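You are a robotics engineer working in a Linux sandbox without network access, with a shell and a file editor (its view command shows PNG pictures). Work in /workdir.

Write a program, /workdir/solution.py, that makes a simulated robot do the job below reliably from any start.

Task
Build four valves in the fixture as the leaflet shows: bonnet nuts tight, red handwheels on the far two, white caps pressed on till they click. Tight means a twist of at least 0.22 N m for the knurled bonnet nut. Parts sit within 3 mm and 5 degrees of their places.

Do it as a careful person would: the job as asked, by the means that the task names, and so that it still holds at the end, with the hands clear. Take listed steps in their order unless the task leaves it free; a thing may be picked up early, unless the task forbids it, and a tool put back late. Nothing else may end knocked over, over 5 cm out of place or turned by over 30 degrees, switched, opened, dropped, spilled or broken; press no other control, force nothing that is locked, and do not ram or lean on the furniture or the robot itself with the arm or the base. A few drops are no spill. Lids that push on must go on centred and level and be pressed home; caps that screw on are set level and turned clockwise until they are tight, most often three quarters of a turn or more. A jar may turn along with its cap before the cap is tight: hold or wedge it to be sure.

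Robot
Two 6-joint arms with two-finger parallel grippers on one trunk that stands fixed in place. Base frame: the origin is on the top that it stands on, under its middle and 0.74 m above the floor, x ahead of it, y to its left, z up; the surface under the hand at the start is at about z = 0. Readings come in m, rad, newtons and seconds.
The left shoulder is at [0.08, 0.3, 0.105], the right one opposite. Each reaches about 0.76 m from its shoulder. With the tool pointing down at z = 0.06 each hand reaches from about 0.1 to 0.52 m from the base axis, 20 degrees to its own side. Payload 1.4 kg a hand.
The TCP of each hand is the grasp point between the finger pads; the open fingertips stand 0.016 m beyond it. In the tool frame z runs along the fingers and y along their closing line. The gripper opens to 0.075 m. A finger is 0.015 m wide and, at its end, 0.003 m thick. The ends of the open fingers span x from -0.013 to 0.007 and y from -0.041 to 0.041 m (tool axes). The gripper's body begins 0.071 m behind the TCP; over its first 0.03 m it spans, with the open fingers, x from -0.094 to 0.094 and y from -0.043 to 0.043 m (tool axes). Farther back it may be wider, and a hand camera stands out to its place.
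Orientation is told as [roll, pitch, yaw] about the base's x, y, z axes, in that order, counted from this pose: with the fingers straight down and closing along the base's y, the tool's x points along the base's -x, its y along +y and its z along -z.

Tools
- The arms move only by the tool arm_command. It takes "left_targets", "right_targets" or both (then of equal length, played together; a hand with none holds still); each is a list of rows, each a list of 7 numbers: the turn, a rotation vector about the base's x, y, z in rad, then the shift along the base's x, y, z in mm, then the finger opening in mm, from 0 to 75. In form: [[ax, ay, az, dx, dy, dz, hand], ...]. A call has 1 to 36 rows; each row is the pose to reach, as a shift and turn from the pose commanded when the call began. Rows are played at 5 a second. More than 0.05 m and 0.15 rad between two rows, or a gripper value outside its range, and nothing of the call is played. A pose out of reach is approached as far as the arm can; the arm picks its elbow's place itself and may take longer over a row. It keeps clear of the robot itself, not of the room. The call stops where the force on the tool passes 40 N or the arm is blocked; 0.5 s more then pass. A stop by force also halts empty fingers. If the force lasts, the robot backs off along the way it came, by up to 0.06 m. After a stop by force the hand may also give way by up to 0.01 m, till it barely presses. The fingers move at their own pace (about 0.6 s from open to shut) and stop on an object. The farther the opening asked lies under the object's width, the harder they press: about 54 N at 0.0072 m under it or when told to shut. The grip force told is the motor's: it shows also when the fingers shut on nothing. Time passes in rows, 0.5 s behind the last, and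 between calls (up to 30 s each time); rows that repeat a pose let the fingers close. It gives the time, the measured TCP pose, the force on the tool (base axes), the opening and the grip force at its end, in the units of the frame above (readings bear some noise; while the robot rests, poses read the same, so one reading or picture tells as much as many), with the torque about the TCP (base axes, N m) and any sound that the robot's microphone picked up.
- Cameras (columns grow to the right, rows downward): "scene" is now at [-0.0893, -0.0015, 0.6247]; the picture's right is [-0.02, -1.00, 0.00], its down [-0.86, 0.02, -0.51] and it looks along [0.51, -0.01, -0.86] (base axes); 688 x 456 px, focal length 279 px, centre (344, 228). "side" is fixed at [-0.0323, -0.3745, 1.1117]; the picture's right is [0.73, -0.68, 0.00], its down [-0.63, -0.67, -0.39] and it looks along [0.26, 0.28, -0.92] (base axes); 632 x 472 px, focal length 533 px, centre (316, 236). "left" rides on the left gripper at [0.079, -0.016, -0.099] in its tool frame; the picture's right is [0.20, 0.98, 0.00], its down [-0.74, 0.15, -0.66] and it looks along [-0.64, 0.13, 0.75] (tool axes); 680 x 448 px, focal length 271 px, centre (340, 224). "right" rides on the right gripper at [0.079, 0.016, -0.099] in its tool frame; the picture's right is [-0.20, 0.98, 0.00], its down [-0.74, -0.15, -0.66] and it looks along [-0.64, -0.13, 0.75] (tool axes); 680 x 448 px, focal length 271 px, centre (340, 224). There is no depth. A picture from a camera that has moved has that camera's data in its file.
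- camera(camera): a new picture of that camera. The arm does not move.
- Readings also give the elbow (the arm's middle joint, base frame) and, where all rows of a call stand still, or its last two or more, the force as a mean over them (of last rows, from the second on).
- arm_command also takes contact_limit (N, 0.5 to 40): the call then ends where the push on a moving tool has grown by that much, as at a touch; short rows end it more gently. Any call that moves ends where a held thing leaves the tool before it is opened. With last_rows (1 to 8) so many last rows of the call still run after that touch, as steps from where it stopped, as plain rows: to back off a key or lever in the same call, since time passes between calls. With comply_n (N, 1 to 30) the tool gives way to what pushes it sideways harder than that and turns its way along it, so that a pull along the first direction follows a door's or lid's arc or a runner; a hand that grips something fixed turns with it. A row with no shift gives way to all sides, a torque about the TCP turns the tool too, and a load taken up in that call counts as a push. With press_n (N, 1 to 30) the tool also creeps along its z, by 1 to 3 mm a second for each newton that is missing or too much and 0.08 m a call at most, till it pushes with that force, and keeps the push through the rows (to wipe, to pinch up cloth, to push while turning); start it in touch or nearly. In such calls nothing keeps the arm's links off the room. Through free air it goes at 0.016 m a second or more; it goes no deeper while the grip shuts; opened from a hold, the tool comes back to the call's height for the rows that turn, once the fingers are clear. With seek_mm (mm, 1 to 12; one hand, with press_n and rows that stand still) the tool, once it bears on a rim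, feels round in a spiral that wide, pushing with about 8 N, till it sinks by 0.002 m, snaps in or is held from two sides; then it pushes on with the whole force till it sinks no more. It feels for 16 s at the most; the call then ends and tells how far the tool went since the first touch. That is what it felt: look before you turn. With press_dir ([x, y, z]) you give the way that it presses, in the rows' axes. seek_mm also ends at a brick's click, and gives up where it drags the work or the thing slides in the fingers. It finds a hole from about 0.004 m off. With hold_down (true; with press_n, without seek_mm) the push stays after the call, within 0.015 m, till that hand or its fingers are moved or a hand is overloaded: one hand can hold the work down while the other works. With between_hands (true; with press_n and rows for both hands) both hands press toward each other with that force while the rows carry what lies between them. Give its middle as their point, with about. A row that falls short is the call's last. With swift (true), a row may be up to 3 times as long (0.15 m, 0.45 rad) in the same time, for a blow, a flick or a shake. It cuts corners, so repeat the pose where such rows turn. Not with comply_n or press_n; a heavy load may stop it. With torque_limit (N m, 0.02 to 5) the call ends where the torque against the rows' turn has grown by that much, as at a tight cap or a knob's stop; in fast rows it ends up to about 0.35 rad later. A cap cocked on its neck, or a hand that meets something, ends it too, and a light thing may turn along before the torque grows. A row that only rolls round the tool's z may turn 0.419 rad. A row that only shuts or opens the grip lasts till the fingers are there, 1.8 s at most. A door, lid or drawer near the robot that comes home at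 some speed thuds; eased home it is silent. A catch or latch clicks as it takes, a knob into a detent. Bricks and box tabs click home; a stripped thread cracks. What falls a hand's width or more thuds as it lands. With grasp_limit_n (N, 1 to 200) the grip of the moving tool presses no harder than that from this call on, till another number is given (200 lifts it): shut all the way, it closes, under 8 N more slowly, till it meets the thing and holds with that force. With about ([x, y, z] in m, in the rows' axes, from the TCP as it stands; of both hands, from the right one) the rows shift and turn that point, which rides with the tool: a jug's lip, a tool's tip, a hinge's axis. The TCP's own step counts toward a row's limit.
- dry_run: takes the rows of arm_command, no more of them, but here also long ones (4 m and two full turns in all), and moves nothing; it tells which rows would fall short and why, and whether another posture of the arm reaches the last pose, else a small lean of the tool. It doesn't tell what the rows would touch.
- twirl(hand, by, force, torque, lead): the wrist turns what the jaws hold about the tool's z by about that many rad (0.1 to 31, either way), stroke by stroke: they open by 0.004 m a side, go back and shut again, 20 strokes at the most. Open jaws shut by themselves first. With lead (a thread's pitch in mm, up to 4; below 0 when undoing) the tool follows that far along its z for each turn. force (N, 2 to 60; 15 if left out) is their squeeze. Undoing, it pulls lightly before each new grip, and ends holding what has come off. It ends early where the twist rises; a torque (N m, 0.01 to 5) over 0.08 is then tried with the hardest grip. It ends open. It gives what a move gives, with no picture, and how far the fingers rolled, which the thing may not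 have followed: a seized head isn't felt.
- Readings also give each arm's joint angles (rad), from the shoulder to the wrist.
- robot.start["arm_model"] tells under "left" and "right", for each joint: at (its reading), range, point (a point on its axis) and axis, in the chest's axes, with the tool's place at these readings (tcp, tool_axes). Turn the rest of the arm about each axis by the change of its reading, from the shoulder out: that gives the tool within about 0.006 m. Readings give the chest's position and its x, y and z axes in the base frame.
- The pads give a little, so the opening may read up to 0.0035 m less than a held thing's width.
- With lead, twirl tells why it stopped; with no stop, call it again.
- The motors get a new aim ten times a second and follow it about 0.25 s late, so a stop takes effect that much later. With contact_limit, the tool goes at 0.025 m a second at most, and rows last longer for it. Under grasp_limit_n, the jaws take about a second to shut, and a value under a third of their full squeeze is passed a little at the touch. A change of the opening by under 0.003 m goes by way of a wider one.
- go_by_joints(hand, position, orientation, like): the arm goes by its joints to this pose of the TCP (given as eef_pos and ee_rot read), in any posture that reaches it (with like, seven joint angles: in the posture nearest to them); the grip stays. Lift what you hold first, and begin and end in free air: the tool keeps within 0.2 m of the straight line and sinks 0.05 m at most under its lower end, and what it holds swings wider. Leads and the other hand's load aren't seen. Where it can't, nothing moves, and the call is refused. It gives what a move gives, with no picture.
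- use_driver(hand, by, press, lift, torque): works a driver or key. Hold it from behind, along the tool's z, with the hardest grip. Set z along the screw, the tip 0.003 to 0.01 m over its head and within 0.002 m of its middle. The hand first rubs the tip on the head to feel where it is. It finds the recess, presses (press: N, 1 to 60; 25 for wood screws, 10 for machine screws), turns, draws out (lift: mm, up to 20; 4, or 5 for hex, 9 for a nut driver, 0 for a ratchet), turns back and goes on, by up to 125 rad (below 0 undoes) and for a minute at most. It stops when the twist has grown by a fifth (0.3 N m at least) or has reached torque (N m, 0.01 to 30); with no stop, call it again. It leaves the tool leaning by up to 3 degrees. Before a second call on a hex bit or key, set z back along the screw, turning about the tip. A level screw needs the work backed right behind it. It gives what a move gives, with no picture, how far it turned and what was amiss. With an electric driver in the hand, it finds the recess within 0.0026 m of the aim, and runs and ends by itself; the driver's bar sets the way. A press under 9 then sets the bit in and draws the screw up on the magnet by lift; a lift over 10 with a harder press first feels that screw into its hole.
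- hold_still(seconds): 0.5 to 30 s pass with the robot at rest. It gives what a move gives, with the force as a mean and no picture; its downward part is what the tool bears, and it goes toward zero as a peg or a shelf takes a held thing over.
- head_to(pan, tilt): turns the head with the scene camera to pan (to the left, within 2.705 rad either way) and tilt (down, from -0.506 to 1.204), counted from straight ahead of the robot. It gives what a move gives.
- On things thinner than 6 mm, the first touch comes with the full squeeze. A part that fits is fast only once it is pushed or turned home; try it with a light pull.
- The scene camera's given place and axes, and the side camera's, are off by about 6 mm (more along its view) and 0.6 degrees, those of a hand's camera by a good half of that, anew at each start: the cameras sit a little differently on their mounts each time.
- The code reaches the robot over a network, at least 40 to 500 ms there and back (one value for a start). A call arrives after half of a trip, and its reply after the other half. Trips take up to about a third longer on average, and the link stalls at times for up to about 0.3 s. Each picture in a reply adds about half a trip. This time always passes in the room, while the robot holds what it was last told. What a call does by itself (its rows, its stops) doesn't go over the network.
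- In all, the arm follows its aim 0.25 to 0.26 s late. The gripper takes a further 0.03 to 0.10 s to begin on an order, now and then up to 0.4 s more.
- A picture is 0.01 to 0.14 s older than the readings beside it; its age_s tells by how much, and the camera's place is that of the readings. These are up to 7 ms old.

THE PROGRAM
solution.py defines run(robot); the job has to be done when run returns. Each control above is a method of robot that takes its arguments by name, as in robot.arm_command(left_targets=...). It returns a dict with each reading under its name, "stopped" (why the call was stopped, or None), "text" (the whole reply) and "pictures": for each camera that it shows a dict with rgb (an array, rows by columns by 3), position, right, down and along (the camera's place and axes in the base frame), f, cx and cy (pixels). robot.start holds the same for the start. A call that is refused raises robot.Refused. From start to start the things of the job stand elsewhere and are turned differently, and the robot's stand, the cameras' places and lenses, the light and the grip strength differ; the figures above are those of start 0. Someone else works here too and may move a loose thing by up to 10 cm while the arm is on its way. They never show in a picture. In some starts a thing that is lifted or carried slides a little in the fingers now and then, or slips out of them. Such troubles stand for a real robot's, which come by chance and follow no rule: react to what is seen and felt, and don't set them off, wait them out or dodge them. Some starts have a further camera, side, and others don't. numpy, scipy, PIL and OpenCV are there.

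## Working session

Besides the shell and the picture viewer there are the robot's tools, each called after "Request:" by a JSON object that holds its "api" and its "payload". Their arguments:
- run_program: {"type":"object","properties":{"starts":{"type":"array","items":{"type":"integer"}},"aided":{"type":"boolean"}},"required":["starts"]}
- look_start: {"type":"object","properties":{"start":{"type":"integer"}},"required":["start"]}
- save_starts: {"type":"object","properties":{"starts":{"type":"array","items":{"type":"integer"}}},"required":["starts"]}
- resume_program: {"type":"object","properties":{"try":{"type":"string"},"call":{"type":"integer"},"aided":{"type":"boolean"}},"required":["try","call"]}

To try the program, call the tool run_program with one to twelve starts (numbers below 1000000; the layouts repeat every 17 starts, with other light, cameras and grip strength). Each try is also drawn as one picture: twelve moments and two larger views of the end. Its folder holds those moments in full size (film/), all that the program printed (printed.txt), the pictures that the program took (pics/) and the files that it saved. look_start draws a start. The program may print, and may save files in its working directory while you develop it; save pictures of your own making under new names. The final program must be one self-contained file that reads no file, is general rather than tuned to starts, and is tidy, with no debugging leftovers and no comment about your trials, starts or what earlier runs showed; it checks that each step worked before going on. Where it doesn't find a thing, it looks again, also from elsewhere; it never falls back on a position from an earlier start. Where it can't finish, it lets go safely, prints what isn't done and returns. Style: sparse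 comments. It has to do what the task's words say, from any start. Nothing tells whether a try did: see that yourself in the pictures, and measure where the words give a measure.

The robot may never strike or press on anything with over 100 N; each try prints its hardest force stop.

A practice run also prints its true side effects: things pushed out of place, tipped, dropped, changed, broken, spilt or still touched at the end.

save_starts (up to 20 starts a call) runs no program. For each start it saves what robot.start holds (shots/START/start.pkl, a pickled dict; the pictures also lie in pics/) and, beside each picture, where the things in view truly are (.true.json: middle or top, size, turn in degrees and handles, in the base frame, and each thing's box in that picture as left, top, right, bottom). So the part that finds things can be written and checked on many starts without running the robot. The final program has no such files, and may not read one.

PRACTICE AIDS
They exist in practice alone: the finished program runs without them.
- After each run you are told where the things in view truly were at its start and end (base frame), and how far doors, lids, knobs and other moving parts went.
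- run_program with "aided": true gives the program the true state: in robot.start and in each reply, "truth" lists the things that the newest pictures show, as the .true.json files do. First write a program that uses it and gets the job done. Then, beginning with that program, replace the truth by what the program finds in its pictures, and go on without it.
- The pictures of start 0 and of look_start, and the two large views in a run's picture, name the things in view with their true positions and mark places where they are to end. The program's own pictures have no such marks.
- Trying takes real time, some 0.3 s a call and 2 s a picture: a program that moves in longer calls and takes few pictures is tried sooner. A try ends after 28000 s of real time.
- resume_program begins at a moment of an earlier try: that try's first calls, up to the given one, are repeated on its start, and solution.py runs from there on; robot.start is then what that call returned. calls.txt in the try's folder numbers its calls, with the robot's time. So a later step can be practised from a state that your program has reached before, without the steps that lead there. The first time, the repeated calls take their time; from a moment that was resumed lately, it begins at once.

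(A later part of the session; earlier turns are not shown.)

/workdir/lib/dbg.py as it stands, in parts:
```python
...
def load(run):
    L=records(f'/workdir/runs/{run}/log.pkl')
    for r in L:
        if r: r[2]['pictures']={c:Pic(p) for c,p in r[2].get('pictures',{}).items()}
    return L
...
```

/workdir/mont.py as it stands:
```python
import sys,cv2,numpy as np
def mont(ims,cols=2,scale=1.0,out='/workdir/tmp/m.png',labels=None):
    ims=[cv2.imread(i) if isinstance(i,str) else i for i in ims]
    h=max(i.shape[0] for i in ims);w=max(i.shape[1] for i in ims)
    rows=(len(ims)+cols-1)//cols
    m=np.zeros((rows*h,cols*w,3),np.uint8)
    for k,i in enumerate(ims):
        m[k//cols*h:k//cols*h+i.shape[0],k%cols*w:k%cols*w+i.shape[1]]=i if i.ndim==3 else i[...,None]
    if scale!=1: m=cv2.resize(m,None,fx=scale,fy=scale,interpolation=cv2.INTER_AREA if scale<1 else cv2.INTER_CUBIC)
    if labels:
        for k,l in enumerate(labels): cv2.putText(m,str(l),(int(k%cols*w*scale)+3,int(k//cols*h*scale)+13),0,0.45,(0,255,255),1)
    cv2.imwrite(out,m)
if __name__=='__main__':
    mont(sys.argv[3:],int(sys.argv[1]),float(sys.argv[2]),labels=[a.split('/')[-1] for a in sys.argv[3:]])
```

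```bash
cd /workdir && cat src/e_survey.py src/f_plan.py src/h_main.py build.py solution.py
```

```text
# ---------------------------------------------------------------- first look round


def blocks_in_view(arm, T):
    """For tool poses, how many of the fixture's blocks the hand's camera sees beside the fingers."""
    cameras = T @ arm.mount
    local = np.einsum("nji,nbj->nbi", cameras[:, :3, :3], apply(arm.bench.fixture, BLOCKS.mean(1)) - cameras[:, None, :3, 3])
    u, v = np.abs(local[..., 0] / local[..., 2]), local[..., 1] / local[..., 2]
    return ((local[..., 2] > 0) & (u < 1.15) & (v > -0.76) & (v < np.minimum(u - 0.35, 0.3))).sum(1)


def head_view(robot, pan, tilt):
    robot.head_to(pan=float(pan), tilt=tilt)
    return View(robot.camera(camera="scene")["pictures"]["scene"])


def open_bench(robot, arms):
    """Swings both arms aside, high over the parts, and finds the fixture and the leaflet with the head's camera."""
    for arm in arms:
        high = np.r_[arm.q[0], arm.rest[1:]]
        arm.play(np.vstack([np.linspace(arm.q, arm.raised(arm.q, 0.15), 3)[1:], np.linspace(arm.raised(arm.q, 0.15), high, 7)[1:]]), 0.075)
        fits = [arm.fit_mount()]
        for share in (0.5, 1):
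            arm.play(np.linspace(arm.q, high + share * (arm.rest - high), 8)[1:])
            if max(fit[0] for fit in fits) < 0.85:
                fits.append(arm.fit_mount())
        arm.mount = max(fits, key=lambda fit: fit[0])[1]
    for pan in (0, 0.6, -0.6):
        view = head_view(robot, pan, 0.95)
        fixture, score = find_pattern(view, np.log(view.soft.min(2) + 15), BLOCKS, 5)
        if score > 0.5:
            break
    else:
        raise Trouble("the fixture is not in sight")
    view = head_view(robot, np.arctan2(fixture[1, 3], fixture[0, 3] + 0.3), 0.85)
    start, _ = best_shift(view, block_edges, fixture, grid(0.012, 0.002), view.free)
    bench = Bench(fit_edges(view, block_edges, start, [1e-5, 1e-5, 0.03, 0.01, 0.01, 1e-6], view.free, reaches=(1.5, 1.5))[0])
    bench.arms = arms
    for arm in arms:
        arm.bench = bench
    bench.note_leaflet(view)
    bench.note_rack(view)
    bench.note(view)
    return bench


def look_round(robot, bench):
    for pan in (-0.6, 0.6, 0):
        bench.note(head_view(robot, pan, 1.15))


def calibrate(arm):
    """Shows the fixture to the hand's camera in postures that differ as much as may be, and learns the arm's errors."""
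    low, high = [-2, -0.3, -0.9, -0.5, -0.3, -1.7], [2, 0.8, 0.5, -0.1, 0.3, 1.7]
    postures = np.random.default_rng(1).uniform(low, high, (6000, 6))
    T = arm.true_poses(postures)[0]
    distance = gap((T @ arm.mount)[:, :3, 3], arm.bench.fixture[:3, 3])
    good = (T[:, 2, 3] > 0.125) & (T[:, 2, 3] < 0.21) & (T[:, 2, 2] < -0.9) & (T[:, 0, 3] > 0.12)
    good &= blocks_in_view(arm, T) >= 11
    postures = postures[good][np.argsort(distance[good])[:150]]
    postures = postures[arm.room(postures, 0.075)[0] > 0.05]
    chosen = [postures[0]]
    while len(chosen) < 10:
        apart = np.linalg.norm((postures[:, None] - np.array(chosen)) * [2, 1, 1, 2, 2, 1], axis=2).min(1)
        chosen.append(postures[apart.argmax()])
    for q in sorted(chosen[:6], key=lambda q: -arm.outward * (q[0] + q[5])) + chosen[6:]:
        if len(arm.sightings) == 6:
            break
        arm.travel(q, 0.01)
        camera = arm.sight_fixture(arm.look(), rough=True)
        if camera is not None:
            arm.learn(camera)
    if len(arm.sightings) < 3:
        raise Trouble(f"the {arm.side} hand's camera does not find the fixture")


def sweep(arm, reach=0.0, roll=1.3):
    """Looks over one arm's side of the bench with its hand's camera."""
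    for bearing in np.linspace(-1.25, 1.7, 7):
        q = arm.rest + [arm.outward * bearing - arm.rest[0], reach, -1.3 * reach, 0, 0, -arm.outward * roll]
        if arm.room([q], 0.01)[0][0] > 0.025:
            arm.travel(q, 0.01)
            arm.bench.note(arm.look())
    arm.park()


# ---------------------------------------------------------------- choosing grasps and moves

PAD = np.array([-0.002, 0, 0.008])
YAWS = turn(np.radians(np.arange(0, 360, 15))[:, None] * UP)
LEANS = turn(np.radians(np.arange(-42, 61, 6))[:, None] * [0, -1, 0])
SEATS = {"body": 0.0256, "spindle": 0.0433, "nut": 0.063, "red wheel": 0.084, "blue wheel": 0.084, "cap": 0.097}
ENTRIES = {"body": 0.013, "spindle": 0.0215, "nut": 0.010, "red wheel": 0.024, "blue wheel": 0.024, "cap": 0.011}
TIP = SEATS["spindle"] + SHAPES["spindle"].top


def seat_of(bench, kind, nest):
    return bench.fixture @ pose(p=[*NESTS[nest], SEATS[kind]])


def span(thing):
    return thing.shape.width + 0.018


def grip_point(thing):
    if abs(thing.T[2, 2]) > 0.9 and thing.shape.top < 0.02:
        return thing.middle + UP * (thing.shape.grip - thing.shape.top / 2)
    point = apply(thing.T, UP * (thing.shape.grip - 0.005 * (not thing.upright)))
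    return np.r_[point[:2], max(point[2], 0.013)]


def hold_costs(arm, tools, width, rise, ignore):
    """What speaks against each tool pose; infinite where it, or the way up from it, is blocked or out of reach."""
    low, high = arm.posture(tools), arm.posture(lifted(tools, rise))
    reach, costs = np.minimum(slack(low), slack(high)), np.full(len(tools), np.inf)
    good = (reach > 0.025) & (np.abs(tools[:, 2, 1]) < 0.3)
    if good.any():
        room, height = np.minimum(arm.room(low[good], width, ignore), arm.room(high[good], width, ignore))
        cost = ((tools[good, 2, 0] + 0.19) / 0.25) ** 2 + low[good, 5] ** 2 / 8 + 0.04 / reach[good] + 0.015 / np.maximum(room, 1e-4)
        costs[good] = np.where((room > 0.002) & (height > 0), cost, np.inf)
    return costs


def grasps(arm, thing):
    """Ways to take a loose part, cheapest first: costs, and tool poses in the part's frame."""
    flat = abs(thing.T[2, 2]) > 0.9
    yaws = rot_z(heading(thing.T[:, 0 if flat else 2])) @ (YAWS if flat else YAWS[::12])
    R = (yaws[:, None] @ LEANS @ DOWN).reshape(-1, 3, 3)
    tools = poses(R, grip_point(thing) - R @ PAD)
    costs = hold_costs(arm, tools, span(thing), 0.012, [thing]) + 0.1 * (1 - R[:, :, 1] @ arm.T[:3, 1])
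    order = np.argsort(costs)[:np.isfinite(costs).sum()]
    if thing.kind != "body":
        order = order[np.sort(np.unique(np.round(thing.T[:3, 2] @ R[order], 1), axis=0, return_index=True)[1])]
    return costs[order], inv(thing.T) @ tools[order]


def best_move(arm, thing, holds, target, nest=None):
    """The cheapest of the holds that brings the part to the target: cost, hold, and the part's final pose."""
    costs, grips = holds
    if not len(costs):
        return np.inf, None, None
    ends = target @ poses(YAWS[:1] if thing.kind == "body" else YAWS, (0, 0, 0))
    tools = (ends @ grips[:, None]).reshape(-1, 4, 4)
    if nest is None:
        total = hold_costs(arm, tools, span(thing), 0.012, [thing])
    else:
        total = 2 * hold_costs(arm, tools, span(thing) - 0.006, ENTRIES[thing.kind] + 0.005, [thing] + arm.bench.built[nest])
        total[np.abs(tools[:, 2, 0] + 0.2) > 0.27] = np.inf
    total += np.repeat(costs, len(ends))
    k = total.argmin()
    return total[k], grips[k // len(ends)], ends[k % len(ends)]


def resting_places(arm, thing, nest):
    """Free poses on the table, with their costs, from which the arm nearest to the nest takes a part on easily."""
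    bench, goal = arm.bench, seat_of(arm.bench, thing.kind, nest)
    taker = min(BASES.values(), key=lambda base: gap(base, goal[:3, 3]))
    spots = grid(0.3, 0.02) + [0.3, 0, 0.01]
    spots = spots[np.abs(spots[:, 0] - 0.3) < 0.19]
    room = bench.distance(spots, [thing]) - thing.shape.radius
    costs = sum(((gap(spots, base) - 0.3) / 0.12) ** 2 for base in (taker, BASES[arm.side])) + 0.08 / np.maximum(room, 1e-4)
    costs[(room < 0.015) | (gap(spots, taker) > 0.46)] = np.inf
    for _ in range(5):
        spot, cost = spots[costs.argmin()], costs.min()
        costs[gap(spots, spot) < 0.05] = np.inf
        easiest = heading(spot - taker) - heading(goal[:3, 3] - taker) + heading(goal[:, 0])
        turns = [(abs(yaw), rot_z(easiest + yaw)) for yaw in (np.arange(-3, 4) * 0.8 if thing.kind == "body" else [0])]
        if not thing.upright:
            side = rot_y(np.pi / 2) if thing.T[2, 2] < -0.9 else rot_z(-heading(thing.T[:, 2])) @ thing.T[:3, :3]
            turns += [(30, rot_z(heading(spot - taker) + yaw) @ side) for yaw in (1.9, -1.9)]
        if np.isfinite(cost):
            yield from ((cost + extra, thing.shape.resting(R, spot)) for extra, R in turns)


def plan_with(arm, thing, holds, nests):
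    """Moves (cost, hold, final pose, nest): into each nest that the arm can serve, else to a better place on the table."""
    moves = [(*best_move(arm, thing, holds, seat_of(arm.bench, thing.kind, nest), nest), nest) for nest in nests]
    return sorted((move for move in moves if np.isfinite(move[0])), key=lambda move: move[0]) or relay(arm, thing, holds, nests[0])


def relay(arm, thing, holds, nest):
    moves = []
    for extra, target in resting_places(arm, thing, nest) if len(holds[0]) else ():
        cost, grip, end = best_move(arm, thing, holds, target)
        if np.isfinite(cost):
            moves.append((20 + cost + extra + 10 * gap(BASES[arm.side], arm.bench.fixture[:3, 3]), grip, end, None))
    return sorted(moves, key=lambda move: move[0])[:1]


def choose(bench, kind, nests):
    """The arm and the part to go for next: one that goes straight into few nests comes first."""
    things = sorted((thing for thing in bench.loose if thing.kind == kind), key=lambda thing: thing.failures - thing.merit)
    options = []
    for thing in things[:len(nests) + 1]:
        plans = [(plan_with(arm, thing, grasps(arm, thing), nests), arm) for arm in bench.arms]
        served = {move[3] for moves, _ in plans for move in moves} - {None}
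        doubt = 15 * thing.failures + 40 * (things.index(thing) >= len(nests))
        options += [(moves[0][0] + 3 * len(served) + doubt + arm.parked(), arm, thing) for moves, arm in plans if moves]
    return min(options, key=lambda option: option[0])[1:] if options else (None, None)


# ---------------------------------------------------------------- the job

STEPS = [(0, "body", range(4)), (1, "spindle", range(4)), (2, "nut", range(4)), (3, "red wheel", (0, 1)),
         (3, "blue wheel", (2, 3)), (4, "cap", range(4))]


def mount(arm, end, nest):
    kind = arm.held.kind
    insert(arm, end, nest)
    thing = release(arm)
    arm.bench.built[nest].append(thing)
    thing.T = seat_of(arm.bench, kind, nest)
    arm.rise(0.05)
    fit_mounted(arm, arm.look_at_fixture(), kind, nest, (0.0007, 0.003))


def advance(bench, kind, nests):
    for arm in bench.arms:
        arm.drift, arm.lag = np.eye(4), None
    arm, thing = choose(bench, kind, nests)
    if thing is None:
        raise Trouble(f"no {kind} within reach")
    dbg("GO", arm.side, kind, thing.middle * 1000)  # DEV
    take_turn(arm)
    cost, grip, end, nest = approach(arm, thing, nests)
    dbg("plan", cost, nest, end[:3, 3] * 1000, "lean", -grip[2, 0])  # DEV
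    pick(arm, thing, grip)
    checkpoint(bench)  # DEV
    if nest is None:
        set_down(arm, end)
    else:
        mount(arm, end, nest)
import glob,sys
src=''.join(open(f).read() for f in sorted(glob.glob('/workdir/src/*.py')))
open('/workdir/lib/core.py','w').write(src)
if 'final' in sys.argv:
    open('/workdir/solution.py','w').write(''.join(l for l in src.splitlines(True) if not l.rstrip().endswith('# DEV')))
import os; os.environ['OPENBLAS_NUM_THREADS']='1'
import sys; sys.path.insert(0,'/workdir/lib')
from dbg import *
from core import *
@guarded
def run(robot):
    robot=Log(robot,256); bench=state('007_start6',256,robot)
    for a in bench.arms: a.drift=np.eye(4)
    nests=[3]
    arm=bench.arms[1]; thing=min(bench.loose,key=lambda t:gap(t.middle,(0.512,-0.131))); take_turn(arm)
    cost,grip,end,nest=approach(arm,thing,nests); pick(arm,thing,grip)
    insert(arm,end,nest); c=end[:3,3]
    bench.built[nest].append(release(arm))
    run_down(arm,nest)
    def rep(s): dbg(s,turn_of(arm.T[:3,:3]@tool[:3,:3].T)[2],'lag',turn_of(arm.T[:3,:3]@arm.aimed()[:3,:3].T)[2]*1000,(apply(arm.T,PAD)-c)*1000,arm.reply[arm.side+'_torque'][2],arm.reply[arm.side+'_ft_force'][2],[t[2:] for t in truth_near(arm.reply,c)])
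    tool=arm.T; rep('stop')
    at=lambda a,dz=0: lifted(moved(tool,np.r_[0,0,a,0,0,0],c),dz)
    for a in np.arange(1,13)*0.025:
        arm.follow([at(-a,-0.008)]*3); rep('step')
        if 'crack' in arm.reply['text']: break
    arm.line(arm.T); arm.grip(0.05); arm.rise(0.06)
    fit_mounted(arm, arm.look_at_fixture(), 'nut', nest, (0.0007, 0.006)); rep('end')
    checkpoint(bench)
    for kind in ('blue wheel','cap'):
        try: advance(bench,kind,[3])
        except Trouble as e: dbg(e); return
        dbg([truth_near(a.reply,c) for a in bench.arms])
```

```bash
cd /workdir && cat src/g_job.py; cat lib/dbg.py snaps.py lib/viz.py
```

```text
# ---------------------------------------------------------------- handling parts

HOVER, PITCH = 0.095, 0.0015


def take_turn(arm):
    for other in arm.bench.arms:
        if other is not arm:
            other.park()


def tool_on(thing, grip):
    R = thing.T[:3, :3] @ grip[:3, :3]
    return pose(R, grip_point(thing) - R @ PAD)


def refit(view, thing, T, spread, free, frame=np.eye(4)):
    """Fits a part's edges near a pose, with the spread of turns and shifts given in the frame's axes."""
    camera, view.T = view.T, inv(frame) @ view.T
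    T = inv(frame) @ T
    axes = np.diag(spread[3:])[np.argsort(spread[3:])[1:]]
    start, _ = best_shift(view, thing.shape.edges, T, grid(2, min(1, 0.0005 / max(spread[3:])), axes), free)
    T, share, count = fit_edges(view, thing.shape.edges, T, spread, free, start, apply(T, UP * thing.shape.grip), (3, 2, 1.5, 1.5))
    view.T = camera
    return frame @ T, share * min(1, count / 20)


def look_near(arm, place):
    """Looks at a place from high up and from two sides."""
    base = BASES[arm.side]
    reach = np.clip(4 * (gap(place, base) - 0.28), 0, 0.8)
    for roll in (1.3, -1.3):
        q = arm.rest + [heading(place - base) - arm.rest[0], reach, -1.3 * reach, 0, 0, roll]
        q[0] = np.clip(q[0] * arm.outward, -1.3, 2) * arm.outward
        if arm.room([q], arm.width)[0][0] > 0.025:
            arm.travel(q)
            arm.bench.note(arm.look())


def approach(arm, thing, nests):
    """Brings the open hand over a loose part until its camera confirms it; gives the move planned for it."""
    for looks in range(4):
        moves = plan_with(arm, thing, grasps(arm, thing), nests)
        if not moves:
            raise Trouble(f"no grasp on the {thing.kind}")
        hover = arm.raised(arm.posture(tool_on(thing, moves[0][1])), HOVER)
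        if looks and np.abs((hover - arm.q) * [5, 5, 5, 3, 3, 1]).max() < 0.8:
            return moves[0]
        arm.travel(hover, span(thing))
        kind, place, view = thing.kind, thing.middle, arm.look()
        seen = arm.bench.note(view, place)
        dbg("hover", kind, thing in seen, thing.kind, place * 1000, (thing.middle - place) * 1000, thing.merit, tilt_of(thing.T))  # DEV
        snap(view, seen, "hover")  # DEV
        if thing not in seen:
            thing.merit -= 0.3
            look_near(arm, place)
        if thing not in seen or thing.kind != kind:
            break
    raise Trouble("the part is not where it was seen")


def pick(arm, thing, grip):
    R = tool_on(thing, grip)[:3, :3]
    arm.travel(arm.raised(arm.posture(tool_on(thing, grip)), HOVER))
    arm.line(lifted(tool_on(thing, grip), 0.012), 0.015)
    view = arm.look()
    T, share = refit(view, thing, thing.T, [0.005, 0.005, 0.05, 0.003, 0.003, 0.0015], view.free)
    dbg("close look", (T - thing.T)[:3, 3] * 1000, T[2, 3] * 1000, share)  # DEV
    snap(view, [Thing(thing.kind, T)], "close")  # DEV
    if share < 0.3:
        raise Trouble(f"the {thing.kind} is not between the fingers")
    thing.T = T
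    tool = pose(R, grip_point(thing) - R @ PAD)
    arm.line(pose(p=tool[:3, 3] - arm.T[:3, 3]) @ arm.aimed())
    arm.settle(tool, 0.0015, PAD, 3)
    arm.grip(0)
    dbg("grip", arm.width * 1000, (arm.T - tool)[:3, 3] * 1000, arm.q)  # DEV
    if not -0.0055 < arm.width - thing.shape.width < 0.003:
        raise Trouble(f"the fingers did not close on the {thing.kind}")
    view = arm.look()
    centred = pose(p=-arm.T[:3, 1] * apply(inv(arm.T), grip_point(thing))[1]) @ thing.T
    T, share = refit(view, thing, centred, [0.01, 0.01, 0.04, 0.0015, 0.0015, 0.0007], view.free)
    dbg("held", (T - centred)[:3, 3] * 1000, T[2, 3] * 1000, tilt_of(T), share)  # DEV
    snap(view, [Thing(thing.kind, T)], "held")  # DEV
    arm.bench.loose.remove(thing)
    thing.T, arm.held = inv(arm.T) @ T, thing
    arm.rise(0.03)


def check_hold(arm, view):
    """Follows the held part if it has slid in the fingers."""
    thing, T = arm.held, arm.T @ arm.held.T
    best = refit(view, thing, T, [0.005, 0.01, 0.01, 0.0005, 0.0004, 0.0005], view.free, arm.T)
    firm = best[1]
    for swing in (0, -0.12, 0.12, -0.25, 0.25) if firm < 0.7 else ():
        guess = moved(T, np.r_[swing * arm.T[:3, 1], 0, 0, 0], apply(arm.T, PAD))
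        fit = refit(view, thing, guess, [0.01, 0.06, 0.03, 0.003, 0.0004, 0.004], view.free, arm.T)
        if fit[1] > max(best[1], firm + 0.12):
            best = fit
    dbg("hold", firm, best[1], (inv(arm.T) @ best[0] - thing.T)[:3, 3] * 1000, turn_of((inv(arm.T) @ best[0] @ inv(thing.T))[:3, :3]))  # DEV
    snap(view, [Thing(thing.kind, best[0])] + arm.bench.mounted(), "hold")  # DEV
    thing.T = inv(arm.T) @ best[0]
    return best[1]


def holding(arm, end):
    """The tool pose that gives the held part this pose; a round part may turn about its axis, the tool keeps its way."""
    return end @ inv(arm.held.T)


def release(arm):
    thing, arm.held = arm.held, None
    thing.T = arm.T @ thing.T
    arm.grip(thing.shape.width + 0.012)
    return thing


def set_down(arm, end):
    thing = arm.held
    tool = holding(arm, end)
    arm.travel(arm.raised(arm.posture(tool), tool[2, 3] + 0.03))
    check_hold(arm, arm.look())
    tool = holding(arm, end)
    arm.line(lifted(tool, 0.006))
    sink(arm, tool[2, 3] - 0.006, 0.004)
    arm.bench.loose.append(release(arm))
    thing.T, thing.eye = thing.shape.resting(end[:3, :3], thing.middle), thing.middle + UP
    arm.rise(0.045)


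def sink(arm, level, push):
    """Lowers the tool to a level, or until it stands still with the command leading it by the push."""
    lag = np.clip(arm.T[2, 3] - arm.aimed()[2, 3], -0.012, 0.002)
    for _ in range(12):
        height = arm.T[2, 3]
        arm.line(lifted(arm.aimed(), height - lag - push - arm.aimed()[2, 3]), 0.004)
        dbg("sink", (arm.T[2, 3] - level) * 1000, (arm.T - arm.aimed())[:3, 3] * 1000, arm.reply[arm.side + "_ft_force"])  # DEV
        if not level < arm.T[2, 3] < height - 0.0012:
            return


def fit_mounted(arm, view, kind, nest, play):
    """The pose of a part in a nest, with the share of its edges that fit; play is its spread sideways and up."""
    seat = seat_of(arm.bench, kind, nest)
    before = [thing for stack in arm.bench.built for thing in stack
              if gap(thing.middle, view.T[:3, 3]) < gap(seat[:3, 3], view.T[:3, 3]) - 0.02]
    hulls = [hull for thing in before for hull in thing.hulls()]
    free = view.without(hulls + [apply(arm.T, hull) for hull in (arm.held.hulls() if arm.held else [])], 2)

    def edges(eye):
        rows = SHAPES[kind].edges(eye)
        for thing in arm.bench.built[nest]:
            if thing.kind != kind:
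                T = inv(thing.T) @ seat
                rows = rows[~thing.shape.hides(apply(T, rows[:, :3]), apply(T, eye))]
        return rows

    spread = np.array([0.005, 0.005, 0.02, play[0], play[0], play[1]])
    start, _ = best_shift(view, edges, seat, grid(1.5, 0.5, np.diag(spread[3:])), free)
    T, share, count = fit_edges(view, edges, seat, spread, free, start, reaches=(3, 2, 1.5, 1.5))
    dbg("mounted", kind, nest, (T - seat)[:3, 3] * 1000, tilt_of(T), share, count)  # DEV
    snap(view, [Thing(kind, T)], "mounted")  # DEV
    return T, share * min(1, count / 20)


def align(arm, tool, foot, tolerance):
    """Nudges the held part's foot to where the tool pose has it; the height matters less."""
    for _ in range(4):
        miss = apply(tool, foot) - apply(arm.T, foot)
        if np.linalg.norm(miss * [1, 1, 0.2]) < tolerance:
            return
        arm.follow([pose(p=0.85 * miss) @ arm.aimed()])


def insert(arm, end, nest):
    """Lowers the held part into or onto its seat. Where it meets a rim instead, it tries the likeliest place left."""
    thing, entry = arm.held, ENTRIES[arm.held.kind]
    over = max(entry, TIP - SEATS["nut"] if thing.kind == "nut" else 0)
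    low = arm.posture(lifted(holding(arm, end), entry))
    if slack(low) < 0:
        raise Trouble("the seat is out of reach with this hold")
    arm.travel(arm.raised(low, holding(arm, end)[2, 3] + over + 0.014, 0))
    view = arm.look_at_fixture()
    if check_hold(arm, view) < 0.25:
        raise Trouble(f"the {thing.kind} has turned in the fingers")
    if thing.kind != "body":
        guide, share = fit_mounted(arm, view, "body" if thing.kind == "spindle" else "spindle", nest, (0.001, 0.0002))
        end = pose(end[:3, :3], [*apply(guide, UP * 0.04)[:2], end[2, 3]]) if share > 0.4 else end
    if over > entry:
        high = arm.true_poses([arm.raised(arm.posture(holding(arm, end)), holding(arm, end)[2, 3] + over - 0.008, 0)])[0][0]
        arm.line(high)
        align(arm, high, thing.T[:3, 3], 0.0015)
    tool, foot = holding(arm, end), thing.T[:3, 3]
    arm.line(pose(p=(arm.aimed() - arm.T)[:3, 3] * [1, 1, 0]) @ lifted(tool, entry + 0.004), 0.006)
    offsets = grid(0.005, 0.00025)
    chance = (1 + (gap(offsets, (0, 0)) / 0.0015) ** 2) ** -2
    for k in range(20):
        aim = offsets[cv2.GaussianBlur(chance.reshape(41, 41), (0, 0), 2).argmax()]
        align(arm, pose(p=aim) @ lifted(tool, entry + 0.003), foot, 0.0007)
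        dbg("aligned", k, aim * 1000, (apply(arm.T, foot) - end[:3, 3]) * 1000)  # DEV
        above = arm.aimed()
        sink(arm, tool[2, 3] - 0.008, 0.008)
        place = apply(arm.T, foot) - end[:3, 3]
        dbg("sunk", place * 1000)  # DEV
        if place[2] < 0.005:
            return
        chance *= 1 - 0.9 * np.exp(-(gap(offsets, place) / 0.001) ** 4)
        arm.line(lifted(above, 0.001), 0.005)
    raise Trouble(f"the {thing.kind} does not go into its seat")


def stroke_turns(arm, nest):
    """Tool orientations of the longest clockwise stroke about a nest's axis."""
    centre, best = seat_of(arm.bench, "nut", nest)[:3, 3] + UP * 0.006, []
    yaws = turn((heading(centre - BASES[arm.side]) - np.arange(-16, 17) * 0.14)[:, None] * UP)
    for lean in (0.1, 0.05, 0.15, 0, 0.2, 0.25, 0.3, 0.35, 0.4, 0.45, 0.5):
        R = yaws @ rot_y(-lean) @ DOWN
        good = np.isfinite(hold_costs(arm, poses(R, centre - R @ PAD), 0.05, 0.008, arm.bench.built[nest]))
        for run in np.split(np.arange(len(R)), np.flatnonzero(~good)):
            best = R[run[1:]] if len(run) - 1 > 1.1 * len(best) else best
    if len(best) < 4:
        raise Trouble("no room to turn the nut")
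    return best


def run_down(arm, nest):
    """Screws the nut down stroke by stroke until the twist rises; ends gripping it."""
    R, centre = stroke_turns(arm, nest), seat_of(arm.bench, "nut", nest)[:3, 3] + UP * 0.0095
    turned, lags = 0.0, [(arm.T - arm.aimed())[:3, 3]]
    while turned < 45:
        stroke = poses(R, centre - UP * min(0.008, turned * PITCH / 2 / np.pi) - R @ PAD)
        here = (R[:, :, 1] @ arm.T[:3, 1]).argmax()
        arm.follow(pose(p=-np.mean(lags, 0)) @ stroke[here::-1], 0.05)
        lags.append((arm.T - arm.aimed())[:3, 3])
        arm.settle(stroke[0], 0.0015, PAD, 2)
        arm.grip(0)
        start = arm.T
        done = arm.follow(pose(p=-np.mean(lags, 0) - UP * 0.006) @ stroke, torque_limit=0.15)
        turned += (heading(start[:, 1]) - heading(arm.T[:, 1]) + 0.5) % (2 * np.pi) - 0.5
        dbg("stroke", len(R), turned, done, arm.width * 1000, (apply(arm.T, PAD) - centre) * 1000, arm.reply[arm.side + "_torque"][2])  # DEV
        if not done:
            return
        arm.grip(0.05)
import pickle,time,sys,os,traceback
import numpy as np, cv2
np.set_printoptions(precision=3,suppress=True,linewidth=170)
S={'log':None}
def fmt(a):
    if isinstance(a,(float,np.floating)): return f'{a:.2f}'
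    if isinstance(a,(list,tuple)) and a and isinstance(a[0],float): a=np.array(a)
    if isinstance(a,np.ndarray): return '['+' '.join(f'{x:.2f}' if abs(a).max()<3.2 else f'{x:.1f}' for x in a.ravel())+']'
    return str(a)
def dbg(*a):
    line=' '.join(fmt(x) for x in a)
    if S['log'] is None:
        if S.get('echo'): print(line)
        return
    with open('trace.txt','a') as f: f.write(f"{S['log'].n} {line}\n")
def snap(view,things,tag):
    if S['log'] is None: return
    with open('snaps.pkl','ab') as f: pickle.dump((S['log'].n,tag,view.T,[(t.kind,t.T) for t in things]),f)
def checkpoint(bench):
    if S['log'] is None: return
    with open('states.pkl','ab') as f: pickle.dump((S['log'].n,pickle.dumps(bench)),f)
class Log:
    def __init__(s,robot,n=0):
        s._r=robot; s.start=robot.start; s.Refused=robot.Refused; s.n=n; S['log']=s
        s._f=open('log.pkl','wb')
        for k in range(n): pickle.dump(None,s._f)
        pickle.dump(('start',{},robot.start),s._f)
    def __getattr__(s,name):
        if name.startswith('__'): raise AttributeError(name)
        def call(**kw):
            s.n+=1
            o=getattr(s._r,name)(**kw)
            extra=[l for l in o['text'].split('\n') if not l.startswith(('left_','right_','chest','head','clock','stops so','left joints','right joints','taken'))]
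            if extra: dbg('   >>',name,extra)
            pickle.dump((name,kw,{**o,'pictures':{c:{**p,'rgb':cv2.imencode('.png',np.ascontiguousarray(p['rgb']))[1]} for c,p in o.get('pictures',{}).items()}}),s._f); s._f.flush()
            return o
        return call
    def __reduce__(s): return (type(None),())
def records(path):
    out=[]
    with open(path,'rb') as f:
        while True:
            try: out.append(pickle.load(f))
            except (EOFError,pickle.UnpicklingError): return out
class Pic(dict):
    def __getitem__(s,k):
        v=dict.__getitem__(s,k)
        return cv2.imdecode(v,1) if k=='rgb' and v.ndim<3 else v
def load(run):
    L=records(f'/workdir/runs/{run}/log.pkl')
    for r in L:
        if r: r[2]['pictures']={c:Pic(p) for c,p in r[2].get('pictures',{}).items()}
    return L
def state(run,n,robot=None):
    b=pickle.loads([s for k,s in records(f'/workdir/runs/{run}/states.pkl') if k<=n][-1])
    for a in b.arms: a.robot=robot
    return b
class Done(Exception): pass
class Replay:
    class Refused(Exception): pass
    def __init__(s,L,n=0): s.L=L; s.n=n; s.start=next(r for r in L if r)[2]
    def __getattr__(s,name):
        if name.startswith('__'): raise AttributeError(name)
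        def call(**kw):
            s.n+=1
            if s.n>=len(s.L) or s.L[s.n][0]!=name: raise Done(f'{s.n} {name}')
            return s.L[s.n][2]
        return call
    def __reduce__(s): return (type(None),())
def guarded(f):
    def run(robot):
        try: f(robot)
        except Exception as e:
            dbg(traceback.format_exc()); print('EXC',repr(e))
    return run
def truth_near(reply,p,r=0.035):
    return [(t['name'].split()[-1],t['centre'][:2],t['foot_top_z'],t['yaw'],t['tilt']) for t in reply.get('truth') or [] if np.hypot(t['centre'][0]-p[0],t['centre'][1]-p[1])<r]
# snaps.py run cols scale crop(all|x0,y0,x1,y1) n|a-b|tag ... -> tmp/m.png with model overlays
import sys; sys.path[:0]=['/workdir/lib','/workdir']
from dbg import *
from viz import *
from mont import mont
run,cols,scale,crop=sys.argv[1:5]; scale=float(scale)
L=load(run); R=records(f'/workdir/runs/{run}/snaps.pkl'); ims=[];lab=[]
tags=[a for a in sys.argv[5:] if not a[0].isdigit()]; idx=[]
for a in sys.argv[5:]:
    if a[0].isdigit(): x=a.split('-'); idx+=range(int(x[0]),int(x[-1])+1)
for n,tag,T,things in R:
    if (not idx or n in idx) and (not tags or tag in tags):
        v=View(list(L[n][2]['pictures'].values())[0]); v.T=T
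        im=draw(v,[Thing(k,P) for k,P in things],scale=scale)
        if crop!='all':
            x0,y0,x1,y1=(int(int(c)*scale) for c in crop.split(',')); im=im[y0:y1,x0:x1]
        ims.append(im); lab.append(f'{n} {tag}')
mont(ims,int(cols),1,labels=lab)
import cv2,numpy as np
from core import *
COL={'body':(255,0,255),'spindle':(0,255,255),'nut':(0,128,255),'red wheel':(255,255,255),'blue wheel':(255,255,0),'cap':(0,0,255)}
def draw(v,things=(),bench=None,scale=1,blocks=False):
    im=cv2.resize(np.ascontiguousarray(v.rgb[...,::-1]),None,fx=scale,fy=scale,interpolation=cv2.INTER_CUBIC)
    def dots(P,c):
        P=P[(P-v.T[:3,3])@v.T[:3,2]>0.01]
        for p in (v.project(P)+0.5)*scale:
            x,y=int(p[0]),int(p[1])
            if 0<=x<im.shape[1] and 0<=y<im.shape[0]: im[y,x]=c
    for t in things:
        dots(apply(t.T,t.shape.edges(apply(inv(t.T),v.T[:3,3]))[:,:3]),COL[t.kind])
    if bench is not None:
        if blocks: dots(apply(bench.fixture,block_edges(apply(inv(bench.fixture),v.T[:3,3]))[:,:3]),(0,0,255))
        else:
          for T,box in bench.boxes():
            c=corners(box)
            for i in range(8):
                for j in (1,2,4):
                    if not i&j: dots(apply(T,np.linspace(c[i],c[i|j],40)),(0,255,0))
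    return im
```

View /workdir/start0/pics/000_scene.png

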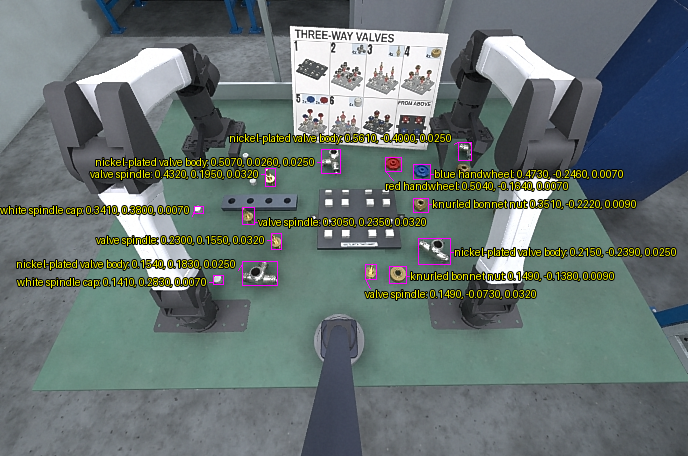

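```bash
cd /workdir && cat runs/*/trace.txt | grep ">>" | sed 's/^[0-9]* *//' | cut -c1-260 | sort | uniq -c | sort -rn | head -30; cat runs/012_start6/trace.txt | cut -c1-200 | head -120
```

```text
      1 >> twirl ['fingers rolled: 1.798', 'strokes: 5']
      1 >> twirl ['fingers rolled: 0.052', 'strokes: 3', 'stopped: the arm has no room for the strokes']
      1 >> arm_command ['stopped in row 3 (left hand): the held thing left the tool; the commanded pose is now the measured one']
      1 >> arm_command ['stopped in row 21 (right hand): the torque grew by the amount asked; the commanded pose is now the measured one']
      1 >> arm_command ['heard: snap']
259 hover nut True nut [507.0 -131.0 10.1] [1.2 3.9 -0.8] 1.15 0.00
262 close look [-1.82 -0.18 1.67] 2.01 0.65
267 grip 36.30 [0.99 -0.18 2.49] [0.34 0.89 -0.63 -0.44 0.02 -0.12]
268 held [0.08 0.47 -0.10] 1.91 0.00 0.66
271 sight [0.10 0.22 -0.07]
271 hold 0.65 0.65 [0.83 -0.21 0.73] [-0.00 0.01 0.00]
271 mounted spindle 3 [-1.00 -0.12 0.00] 0.00 0.71 56
276 aligned 0 [0.00 0.00 0.00] [-0.4 0.0 12.8]
277 sink 18.21 [-1.23 0.01 2.24] [3.7 3.2 4.6]
278 sink 18.07 [-1.2 -0.2 4.7] [1.7 1.6 4.6]
278 sunk [-0.5 0.1 10.1]
279 aligned 1 [0.75 0.00 0.00] [0.4 -0.2 15.1]
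280 sink 17.17 [-0.13 -0.13 0.20] [1.40 2.20 2.10]
281 sink 11.65 [-0.56 0.45 0.69] [0.40 -0.20 -0.10]
282 sink 8.18 [-0.02 0.32 2.73] [1.10 0.30 2.30]
283 sink 8.00 [-0.8 0.7 6.0] [2.1 1.1 7.4]
283 sunk [0.08 1.12 0.00]
289 stroke 29 3.91 True 35.90 [0.77 -0.97 -0.13] 0.11
295 stroke 29 7.82 True 35.90 [1.46 -1.59 0.48] 0.15
300 stroke 29 11.73 True 36.30 [1.4 -1.6 -4.6] 0.14
306 stroke 29 15.64 True 36.30 [2.1 -3.4 -3.7] 0.12
310 stroke 29 19.55 True 36.30 [1.2 -2.2 -6.7] 0.10
314    >> arm_command ['stopped in row 21 (right hand): the torque grew by the amount asked; the commanded pose is now the measured one']
314 stroke 29 22.19 False 35.90 [3.7 -1.0 -6.6] -0.11
314 stop 0.00 lag 0.00 [3.7 -1.0 2.9] -0.11 1.00 [([0.043, 0.107], -77.0, 0), ([0.014, 0.065], -90.0, 0), ([0.057, 0.075], -120.0, 0)]
315 step -0.01 lag 16.64 [3.7 -1.0 2.8] 0.12 5.30 [([0.043, 0.107], -77.0, 0), ([0.014, 0.065], -90.0, 0), ([0.057, 0.075], -120.0, 0)]
316 step -0.02 lag 26.45 [3.8 -1.2 2.6] 0.14 4.00 [([0.043, 0.107], -78.0, 0), ([0.014, 0.065], -91.0, 0), ([0.057, 0.075], -121.0, 0)]
317 step -0.04 lag 39.26 [3.7 -1.3 2.6] 0.27 4.90 [([0.043, 0.107], -79.0, 0), ([0.014, 0.065], -92.0, 0), ([0.057, 0.075], -122.0, 0)]
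318 step -0.05 lag 46.70 [3.7 -1.5 2.8] 0.35 4.00 [([0.043, 0.107], -79.0, 0), ([0.014, 0.065], -92.0, 0), ([0.057, 0.075], -122.0, 0)]
319 step -0.07 lag 55.53 [3.8 -1.6 2.9] 0.42 4.30 [([0.043, 0.107], -79.0, 0), ([0.014, 0.065], -92.0, 0), ([0.057, 0.075], -123.0, 0)]
320 step -0.09 lag 59.56 [3.8 -1.5 2.8] 0.44 4.50 [([0.043, 0.107], -79.0, 0), ([0.014, 0.065], -92.0, 0), ([0.057, 0.075], -125.0, 0)]
321 step -0.11 lag 67.58 [3.9 -1.6 2.7] 0.46 4.50 [([0.043, 0.107], -79.0, 0), ([0.014, 0.065], -92.0, 0), ([0.057, 0.075], -126.0, 0)]
322 step -0.13 lag 72.61 [4.0 -1.6 2.7] 0.54 5.10 [([0.043, 0.107], -79.0, 0), ([0.014, 0.065], -92.0, 0), ([0.057, 0.075], -127.0, 0)]
323 step -0.14 lag 80.65 [3.9 -1.6 2.7] 0.60 4.00 [([0.043, 0.107], -80.0, 0), ([0.014, 0.065], -92.0, 0), ([0.057, 0.075], -128.0, 0)]
324 step -0.16 lag 86.68 [3.9 -1.6 2.8] 0.61 5.00 [([0.043, 0.107], -80.0, 0), ([0.014, 0.065], -92.0, 0), ([0.057, 0.075], -129.0, 0)]
325 step -0.18 lag 94.49 [3.9 -1.6 2.7] 0.74 4.40 [([0.043, 0.107], -80.0, 0), ([0.014, 0.065], -92.0, 0), ([0.057, 0.075], -130.0, 0)]
326 step -0.20 lag 103.52 [3.8 -1.6 2.7] 0.84 4.00 [([0.043, 0.107], -80.0, 0), ([0.014, 0.065], -92.0, 0), ([0.057, 0.075], -130.0, 0)]
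330 sight [-1.32 0.67 -0.13]
330 mounted nut 3 [-0.2 -0.8 -6.6] 0.00 0.73 81
330 end -0.19 lag 4.99 [2.3 -0.9 62.2] -0.10 1.10 [([0.043, 0.107], -80.0, 0), ([0.014, 0.065], -91.0, 0), ([0.057, 0.075], -130.0, 0)]
330 GO right blue wheel [459.5 -195.8 8.6]
332 hover blue wheel True blue wheel [459.5 -195.8 8.6] [0.32 -1.78 -0.63] 1.23 0.00
332 plan 1.36 3 [270.5 -0.8 84.0] lean 0.21
335 close look [0.20 -0.22 -0.32] 0.73 0.98
337 grip 44.40 [0.61 0.66 -1.06] [0.22 0.58 -0.09 -0.66 -0.07 -0.51]
338 held [0.29 0.22 -0.00] 0.73 0.00 0.93
341 sight [-1.21 0.74 -0.96]
341 hold 0.87 0.87 [-0.04 -0.03 0.00] [-0.00 0.00 0.00]
341 mounted spindle 3 [-0.25 -0.42 -0.02] 0.00 0.88 28
344 aligned 0 [0.00 0.00 0.00] [0.6 -0.1 25.9]
345 sink 27.80 [0.50 -0.88 -0.69] [1.70 2.40 1.90]
346 sink 19.89 [0.22 -0.92 -2.49] [1.70 2.10 1.70]
347 sink 13.20 [-0.08 -1.16 -1.27] [1.80 2.00 0.30]
348 sink 7.00 [0.32 -1.31 -0.79] [1.40 2.50 0.50]
349 sink 6.15 [0.3 -1.0 4.6] [0.30 -1.50 1.90]
349 sunk [-0.26 -0.20 -1.84]
352 sight [0.89 -0.00 1.42]
352 mounted blue wheel 3 [-0.47 -0.80 -0.65] 0.00 0.89 83
352 [[('spindle', [0.273, -0.004], [0.043, 0.107], -45.0, 0), ('body', [0.261, -0.005], [0.014, 0.065], -91.0, 0)], [('spindle', [0.274, -0.006], [0.043, 0.107], -80.0, 0), ('body', [0.262, -0.006], [
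352 GO right cap [461.2 -66.8 8.8]
354 hover cap True cap [461.2 -66.8 8.8] [0.34 1.32 -1.22] 1.13 0.00
354 plan 2.02 3 [270.5 -0.8 97.0] lean 0.21
357 close look [0.72 0.53 0.67] 0.96 0.83
359 grip 15.50 [-0.87 -0.59 1.27] [0.50 0.80 -0.47 -0.49 -0.07 -0.52]
360 held [-1.62 0.46 -0.35] 0.61 0.00 0.68
363 sight [0.22 0.11 0.05]
363 hold 0.31 0.31 [-1.08 -0.15 -0.63] [0.00 -0.00 -0.00]
363 mounted spindle 3 [0.03 -0.22 -0.00] 0.00 0.85 33
367 aligned 0 [0.00 0.00 0.00] [-0.5 0.3 13.6]
368 sink 17.58 [0.13 -0.92 0.30] [5.0 6.2 3.6]
369 sink 11.68 [0.91 -1.37 -1.52] [1.70 1.70 0.40]
370 sink 10.04 [1.03 -1.79 2.72] [0.8 2.0 3.2]
371    >> arm_command ['heard: snap']
371 sink 8.95 [1.3 -1.9 3.3] [1.5 3.2 4.3]
371 sunk [-0.09 -1.23 0.96]
374 sight [-0.27 0.36 0.21]
374 mounted cap 3 [-0.31 -0.70 -0.97] 0.00 0.94 45
374 [[('spindle', [0.273, -0.004], [0.043, 0.107], -45.0, 0), ('body', [0.261, -0.005], [0.014, 0.065], -91.0, 0)], [('spindle', [0.274, -0.006], [0.043, 0.107], -80.0, 0), ('body', [0.262, -0.006], [
```

```bash
cd /workdir && ls runs runs/012_start6; tail -5 runs/012_start6/calls.txt | cut -c1-300; du -sh runs; df -h /workdir | tail -1; cat tmp/t5.py
```

```text
runs:
002_start0
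003_start0
004_start0
004_start12
004_start3
004_start5
005_start0
006_start0
006_start1
006_start10
006_start13
006_start16
006_start3
006_start6
006_start8
007_start0
007_start6
008_start6
009_start6
010_start6
011_start6
012_start6

runs/012_start6:
calls.txt
film
film.png
log.pkl
pics
printed.txt
snaps.pkl
solution.py
states.pkl
trace.txt
370 602.0 s arm_command
371 603.0 s arm_command
372 604.3 s arm_command
373 606.1 s arm_command
374 606.5 s camera
1.2G	runs
/dev/vda        252G  2.7G   79G   4% /
import sys; sys.path[:0]=['/workdir/lib','/workdir']
from dbg import *
from core import *
for st in (0,6,8,13):
    b=pickle.load(open(f'tmp/sv{st}.pkl','rb'))[0]
    for level,kind,nests in STEPS:
        t=time.time(); a,th=choose(b,kind,list(nests)); t=time.time()-t
        print(st,kind,round(t,2),a and a.side,[[(round(m[0]),m[3]) for m in plan_with(a,x,grasps(a,x),list(nests))[:1]] for x in b.loose if x.kind==kind for a in b.arms])
```

```bash
cd /workdir && python3 - <<'E'
import sys; sys.path[:0]=['/workdir/lib']
from dbg import *
L=load('012_start6')
print(L[371][2].keys()); print(L[371][2]['text']); print(L[314][2]['stopped'])
L=load('007_start6')
for i,r in enumerate(L):
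    if r and r[2].get('stopped'): print(i,r[2]['text']); print(L[i-1][2]['text']); print(L[i-1][1])
E
```

```text
dict_keys(['stopped', 'text', 'clock', 'left_eef_pos', 'left_ee_rot', 'left_ft_force', 'left_torque', 'left_gripper_width', 'left_grasp_force', 'left_joint angles', 'left_elbow', 'right_eef_pos', 'right_ee_rot', 'right_ft_force', 'right_torque', 'right_gripper_width', 'right_grasp_force', 'right_joint angles', 'right_elbow', "right joints allow a turn about the tool's z of", 'chest position', 'chest axes', 'head pan, tilt', 'heard', 'truth', 'pictures'])
clock: 603.0
left_eef_pos: [0.035, 0.491, 0.1502]
left_ee_rot: [-0.004, -0.082, 1.7]
left_ft_force: [-0.6, 0.4, 0.1]
left_torque: [0.01, 0.0, -0.02]
left_gripper_width: 0.0248
left_grasp_force: 0.2
left_joint angles: [-1.703, -0.206, 0.0, 1.899, 1.367, 1.567, -0.003]
left_elbow: [0.0639, 0.2659, 0.3631]
right_eef_pos: [0.2711, -0.0136, 0.1199]
right_ee_rot: [0.038, -0.187, 1.009]
right_ft_force: [1.5, 3.2, 4.3]
right_torque: [-0.01, 0.04, -0.03]
right_gripper_width: 0.0155
right_grasp_force: 57.9
right_joint angles: [0.92, 0.321, 0.0, 1.456, 1.183, 1.515, -0.087]
right_elbow: [0.1229, -0.2182, 0.356]
right joints allow a turn about the tool's z of: [2.269, -1.92]
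chest position: [0.0001, -0.0001, 0.105]
chest axes: [[1.0, 0.0, 0.0], [0.0, 1.0, 0.0], [0.0, 0.0, 1.0]]
head pan, tilt: [0.002, 1.152]
heard: snap
stopped in row 21 (right hand): the torque grew by the amount asked; the commanded pose is now the measured one
234 clock: 347.0
left_eef_pos: [0.274, 0.0074, 0.0903]
left_ee_rot: [-0.028, -0.14, -0.793]
left_ft_force: [0.6, -1.4, 1.1]
left_torque: [0.03, 0.0, 0.02]
left_gripper_width: 0.0248
left_grasp_force: 0.0
left_joint angles: [0.918, 0.387, 0.0, 1.484, 1.127, 1.56, 0.124]
left_elbow: [0.133, 0.205, 0.349]
right_eef_pos: [0.034, -0.4906, 0.1504]
right_ee_rot: [0.001, -0.075, -1.695]
right_ft_force: [-0.3, -1.6, -0.7]
right_torque: [0.02, -0.03, 0.03]
right_gripper_width: 0.04
right_grasp_force: 0.1
right_joint angles: [-1.707, -0.199, 0.0, 1.892, 1.374, 1.567, -0.01]
right_elbow: [0.0642, -0.2679, 0.3639]
left joints allow a turn about the tool's z of: [2.269, -1.92]
chest position: [0.0001, -0.0001, 0.105]
chest axes: [[1.0, 0.0, 0.0], [0.0, 1.0, 0.0], [0.0, 0.0, 1.0]]
head pan, tilt: [0.002, 1.152]
stopped in row 3 (left hand): the held thing left the tool; the commanded pose is now the measured one
clock: 345.6
left_eef_pos: [0.2756, 0.0067, 0.0826]
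left_ee_rot: [-0.03, -0.147, -0.791]
left_ft_force: [1.6, -1.3, 1.8]
left_mean force: [1.62, -2.33, 3.29]
left_torque: [0.07, 0.01, -0.01]
left_gripper_width: 0.0252
left_grasp_force: 2.5
left_joint angles: [0.918, 0.387, 0.0, 1.513, 1.091, 1.56, 0.126]
left_elbow: [0.133, 0.205, 0.349]
right_eef_pos: [0.0339, -0.4906, 0.1504]
right_ee_rot: [0.002, -0.075, -1.697]
right_ft_force: [-0.5, 0.1, 0.2]
right_mean force: [0.1, -0.08, 0.13]
right_torque: [-0.01, -0.03, 0.01]
right_gripper_width: 0.04
right_grasp_force: 0.1
right_joint angles: [-1.707, -0.199, 0.0, 1.892, 1.374, 1.567, -0.01]
right_elbow: [0.0642, -0.2679, 0.3639]
left joints allow a turn about the tool's z of: [2.269, -1.92]
chest position: [0.0001, -0.0001, 0.105]
chest axes: [[1.0, 0.0, 0.0], [0.0, 1.0, 0.0], [0.0, 0.0, 1.0]]
head pan, tilt: [0.002, 1.152]
{'left_targets': [[7.09659581040267e-18, -4.8493406374102873e-17, -3.238031998057698e-16, 0.0, -2.7755575615628914e-14, -5.551115123125783e-14, 24.6]]}
```

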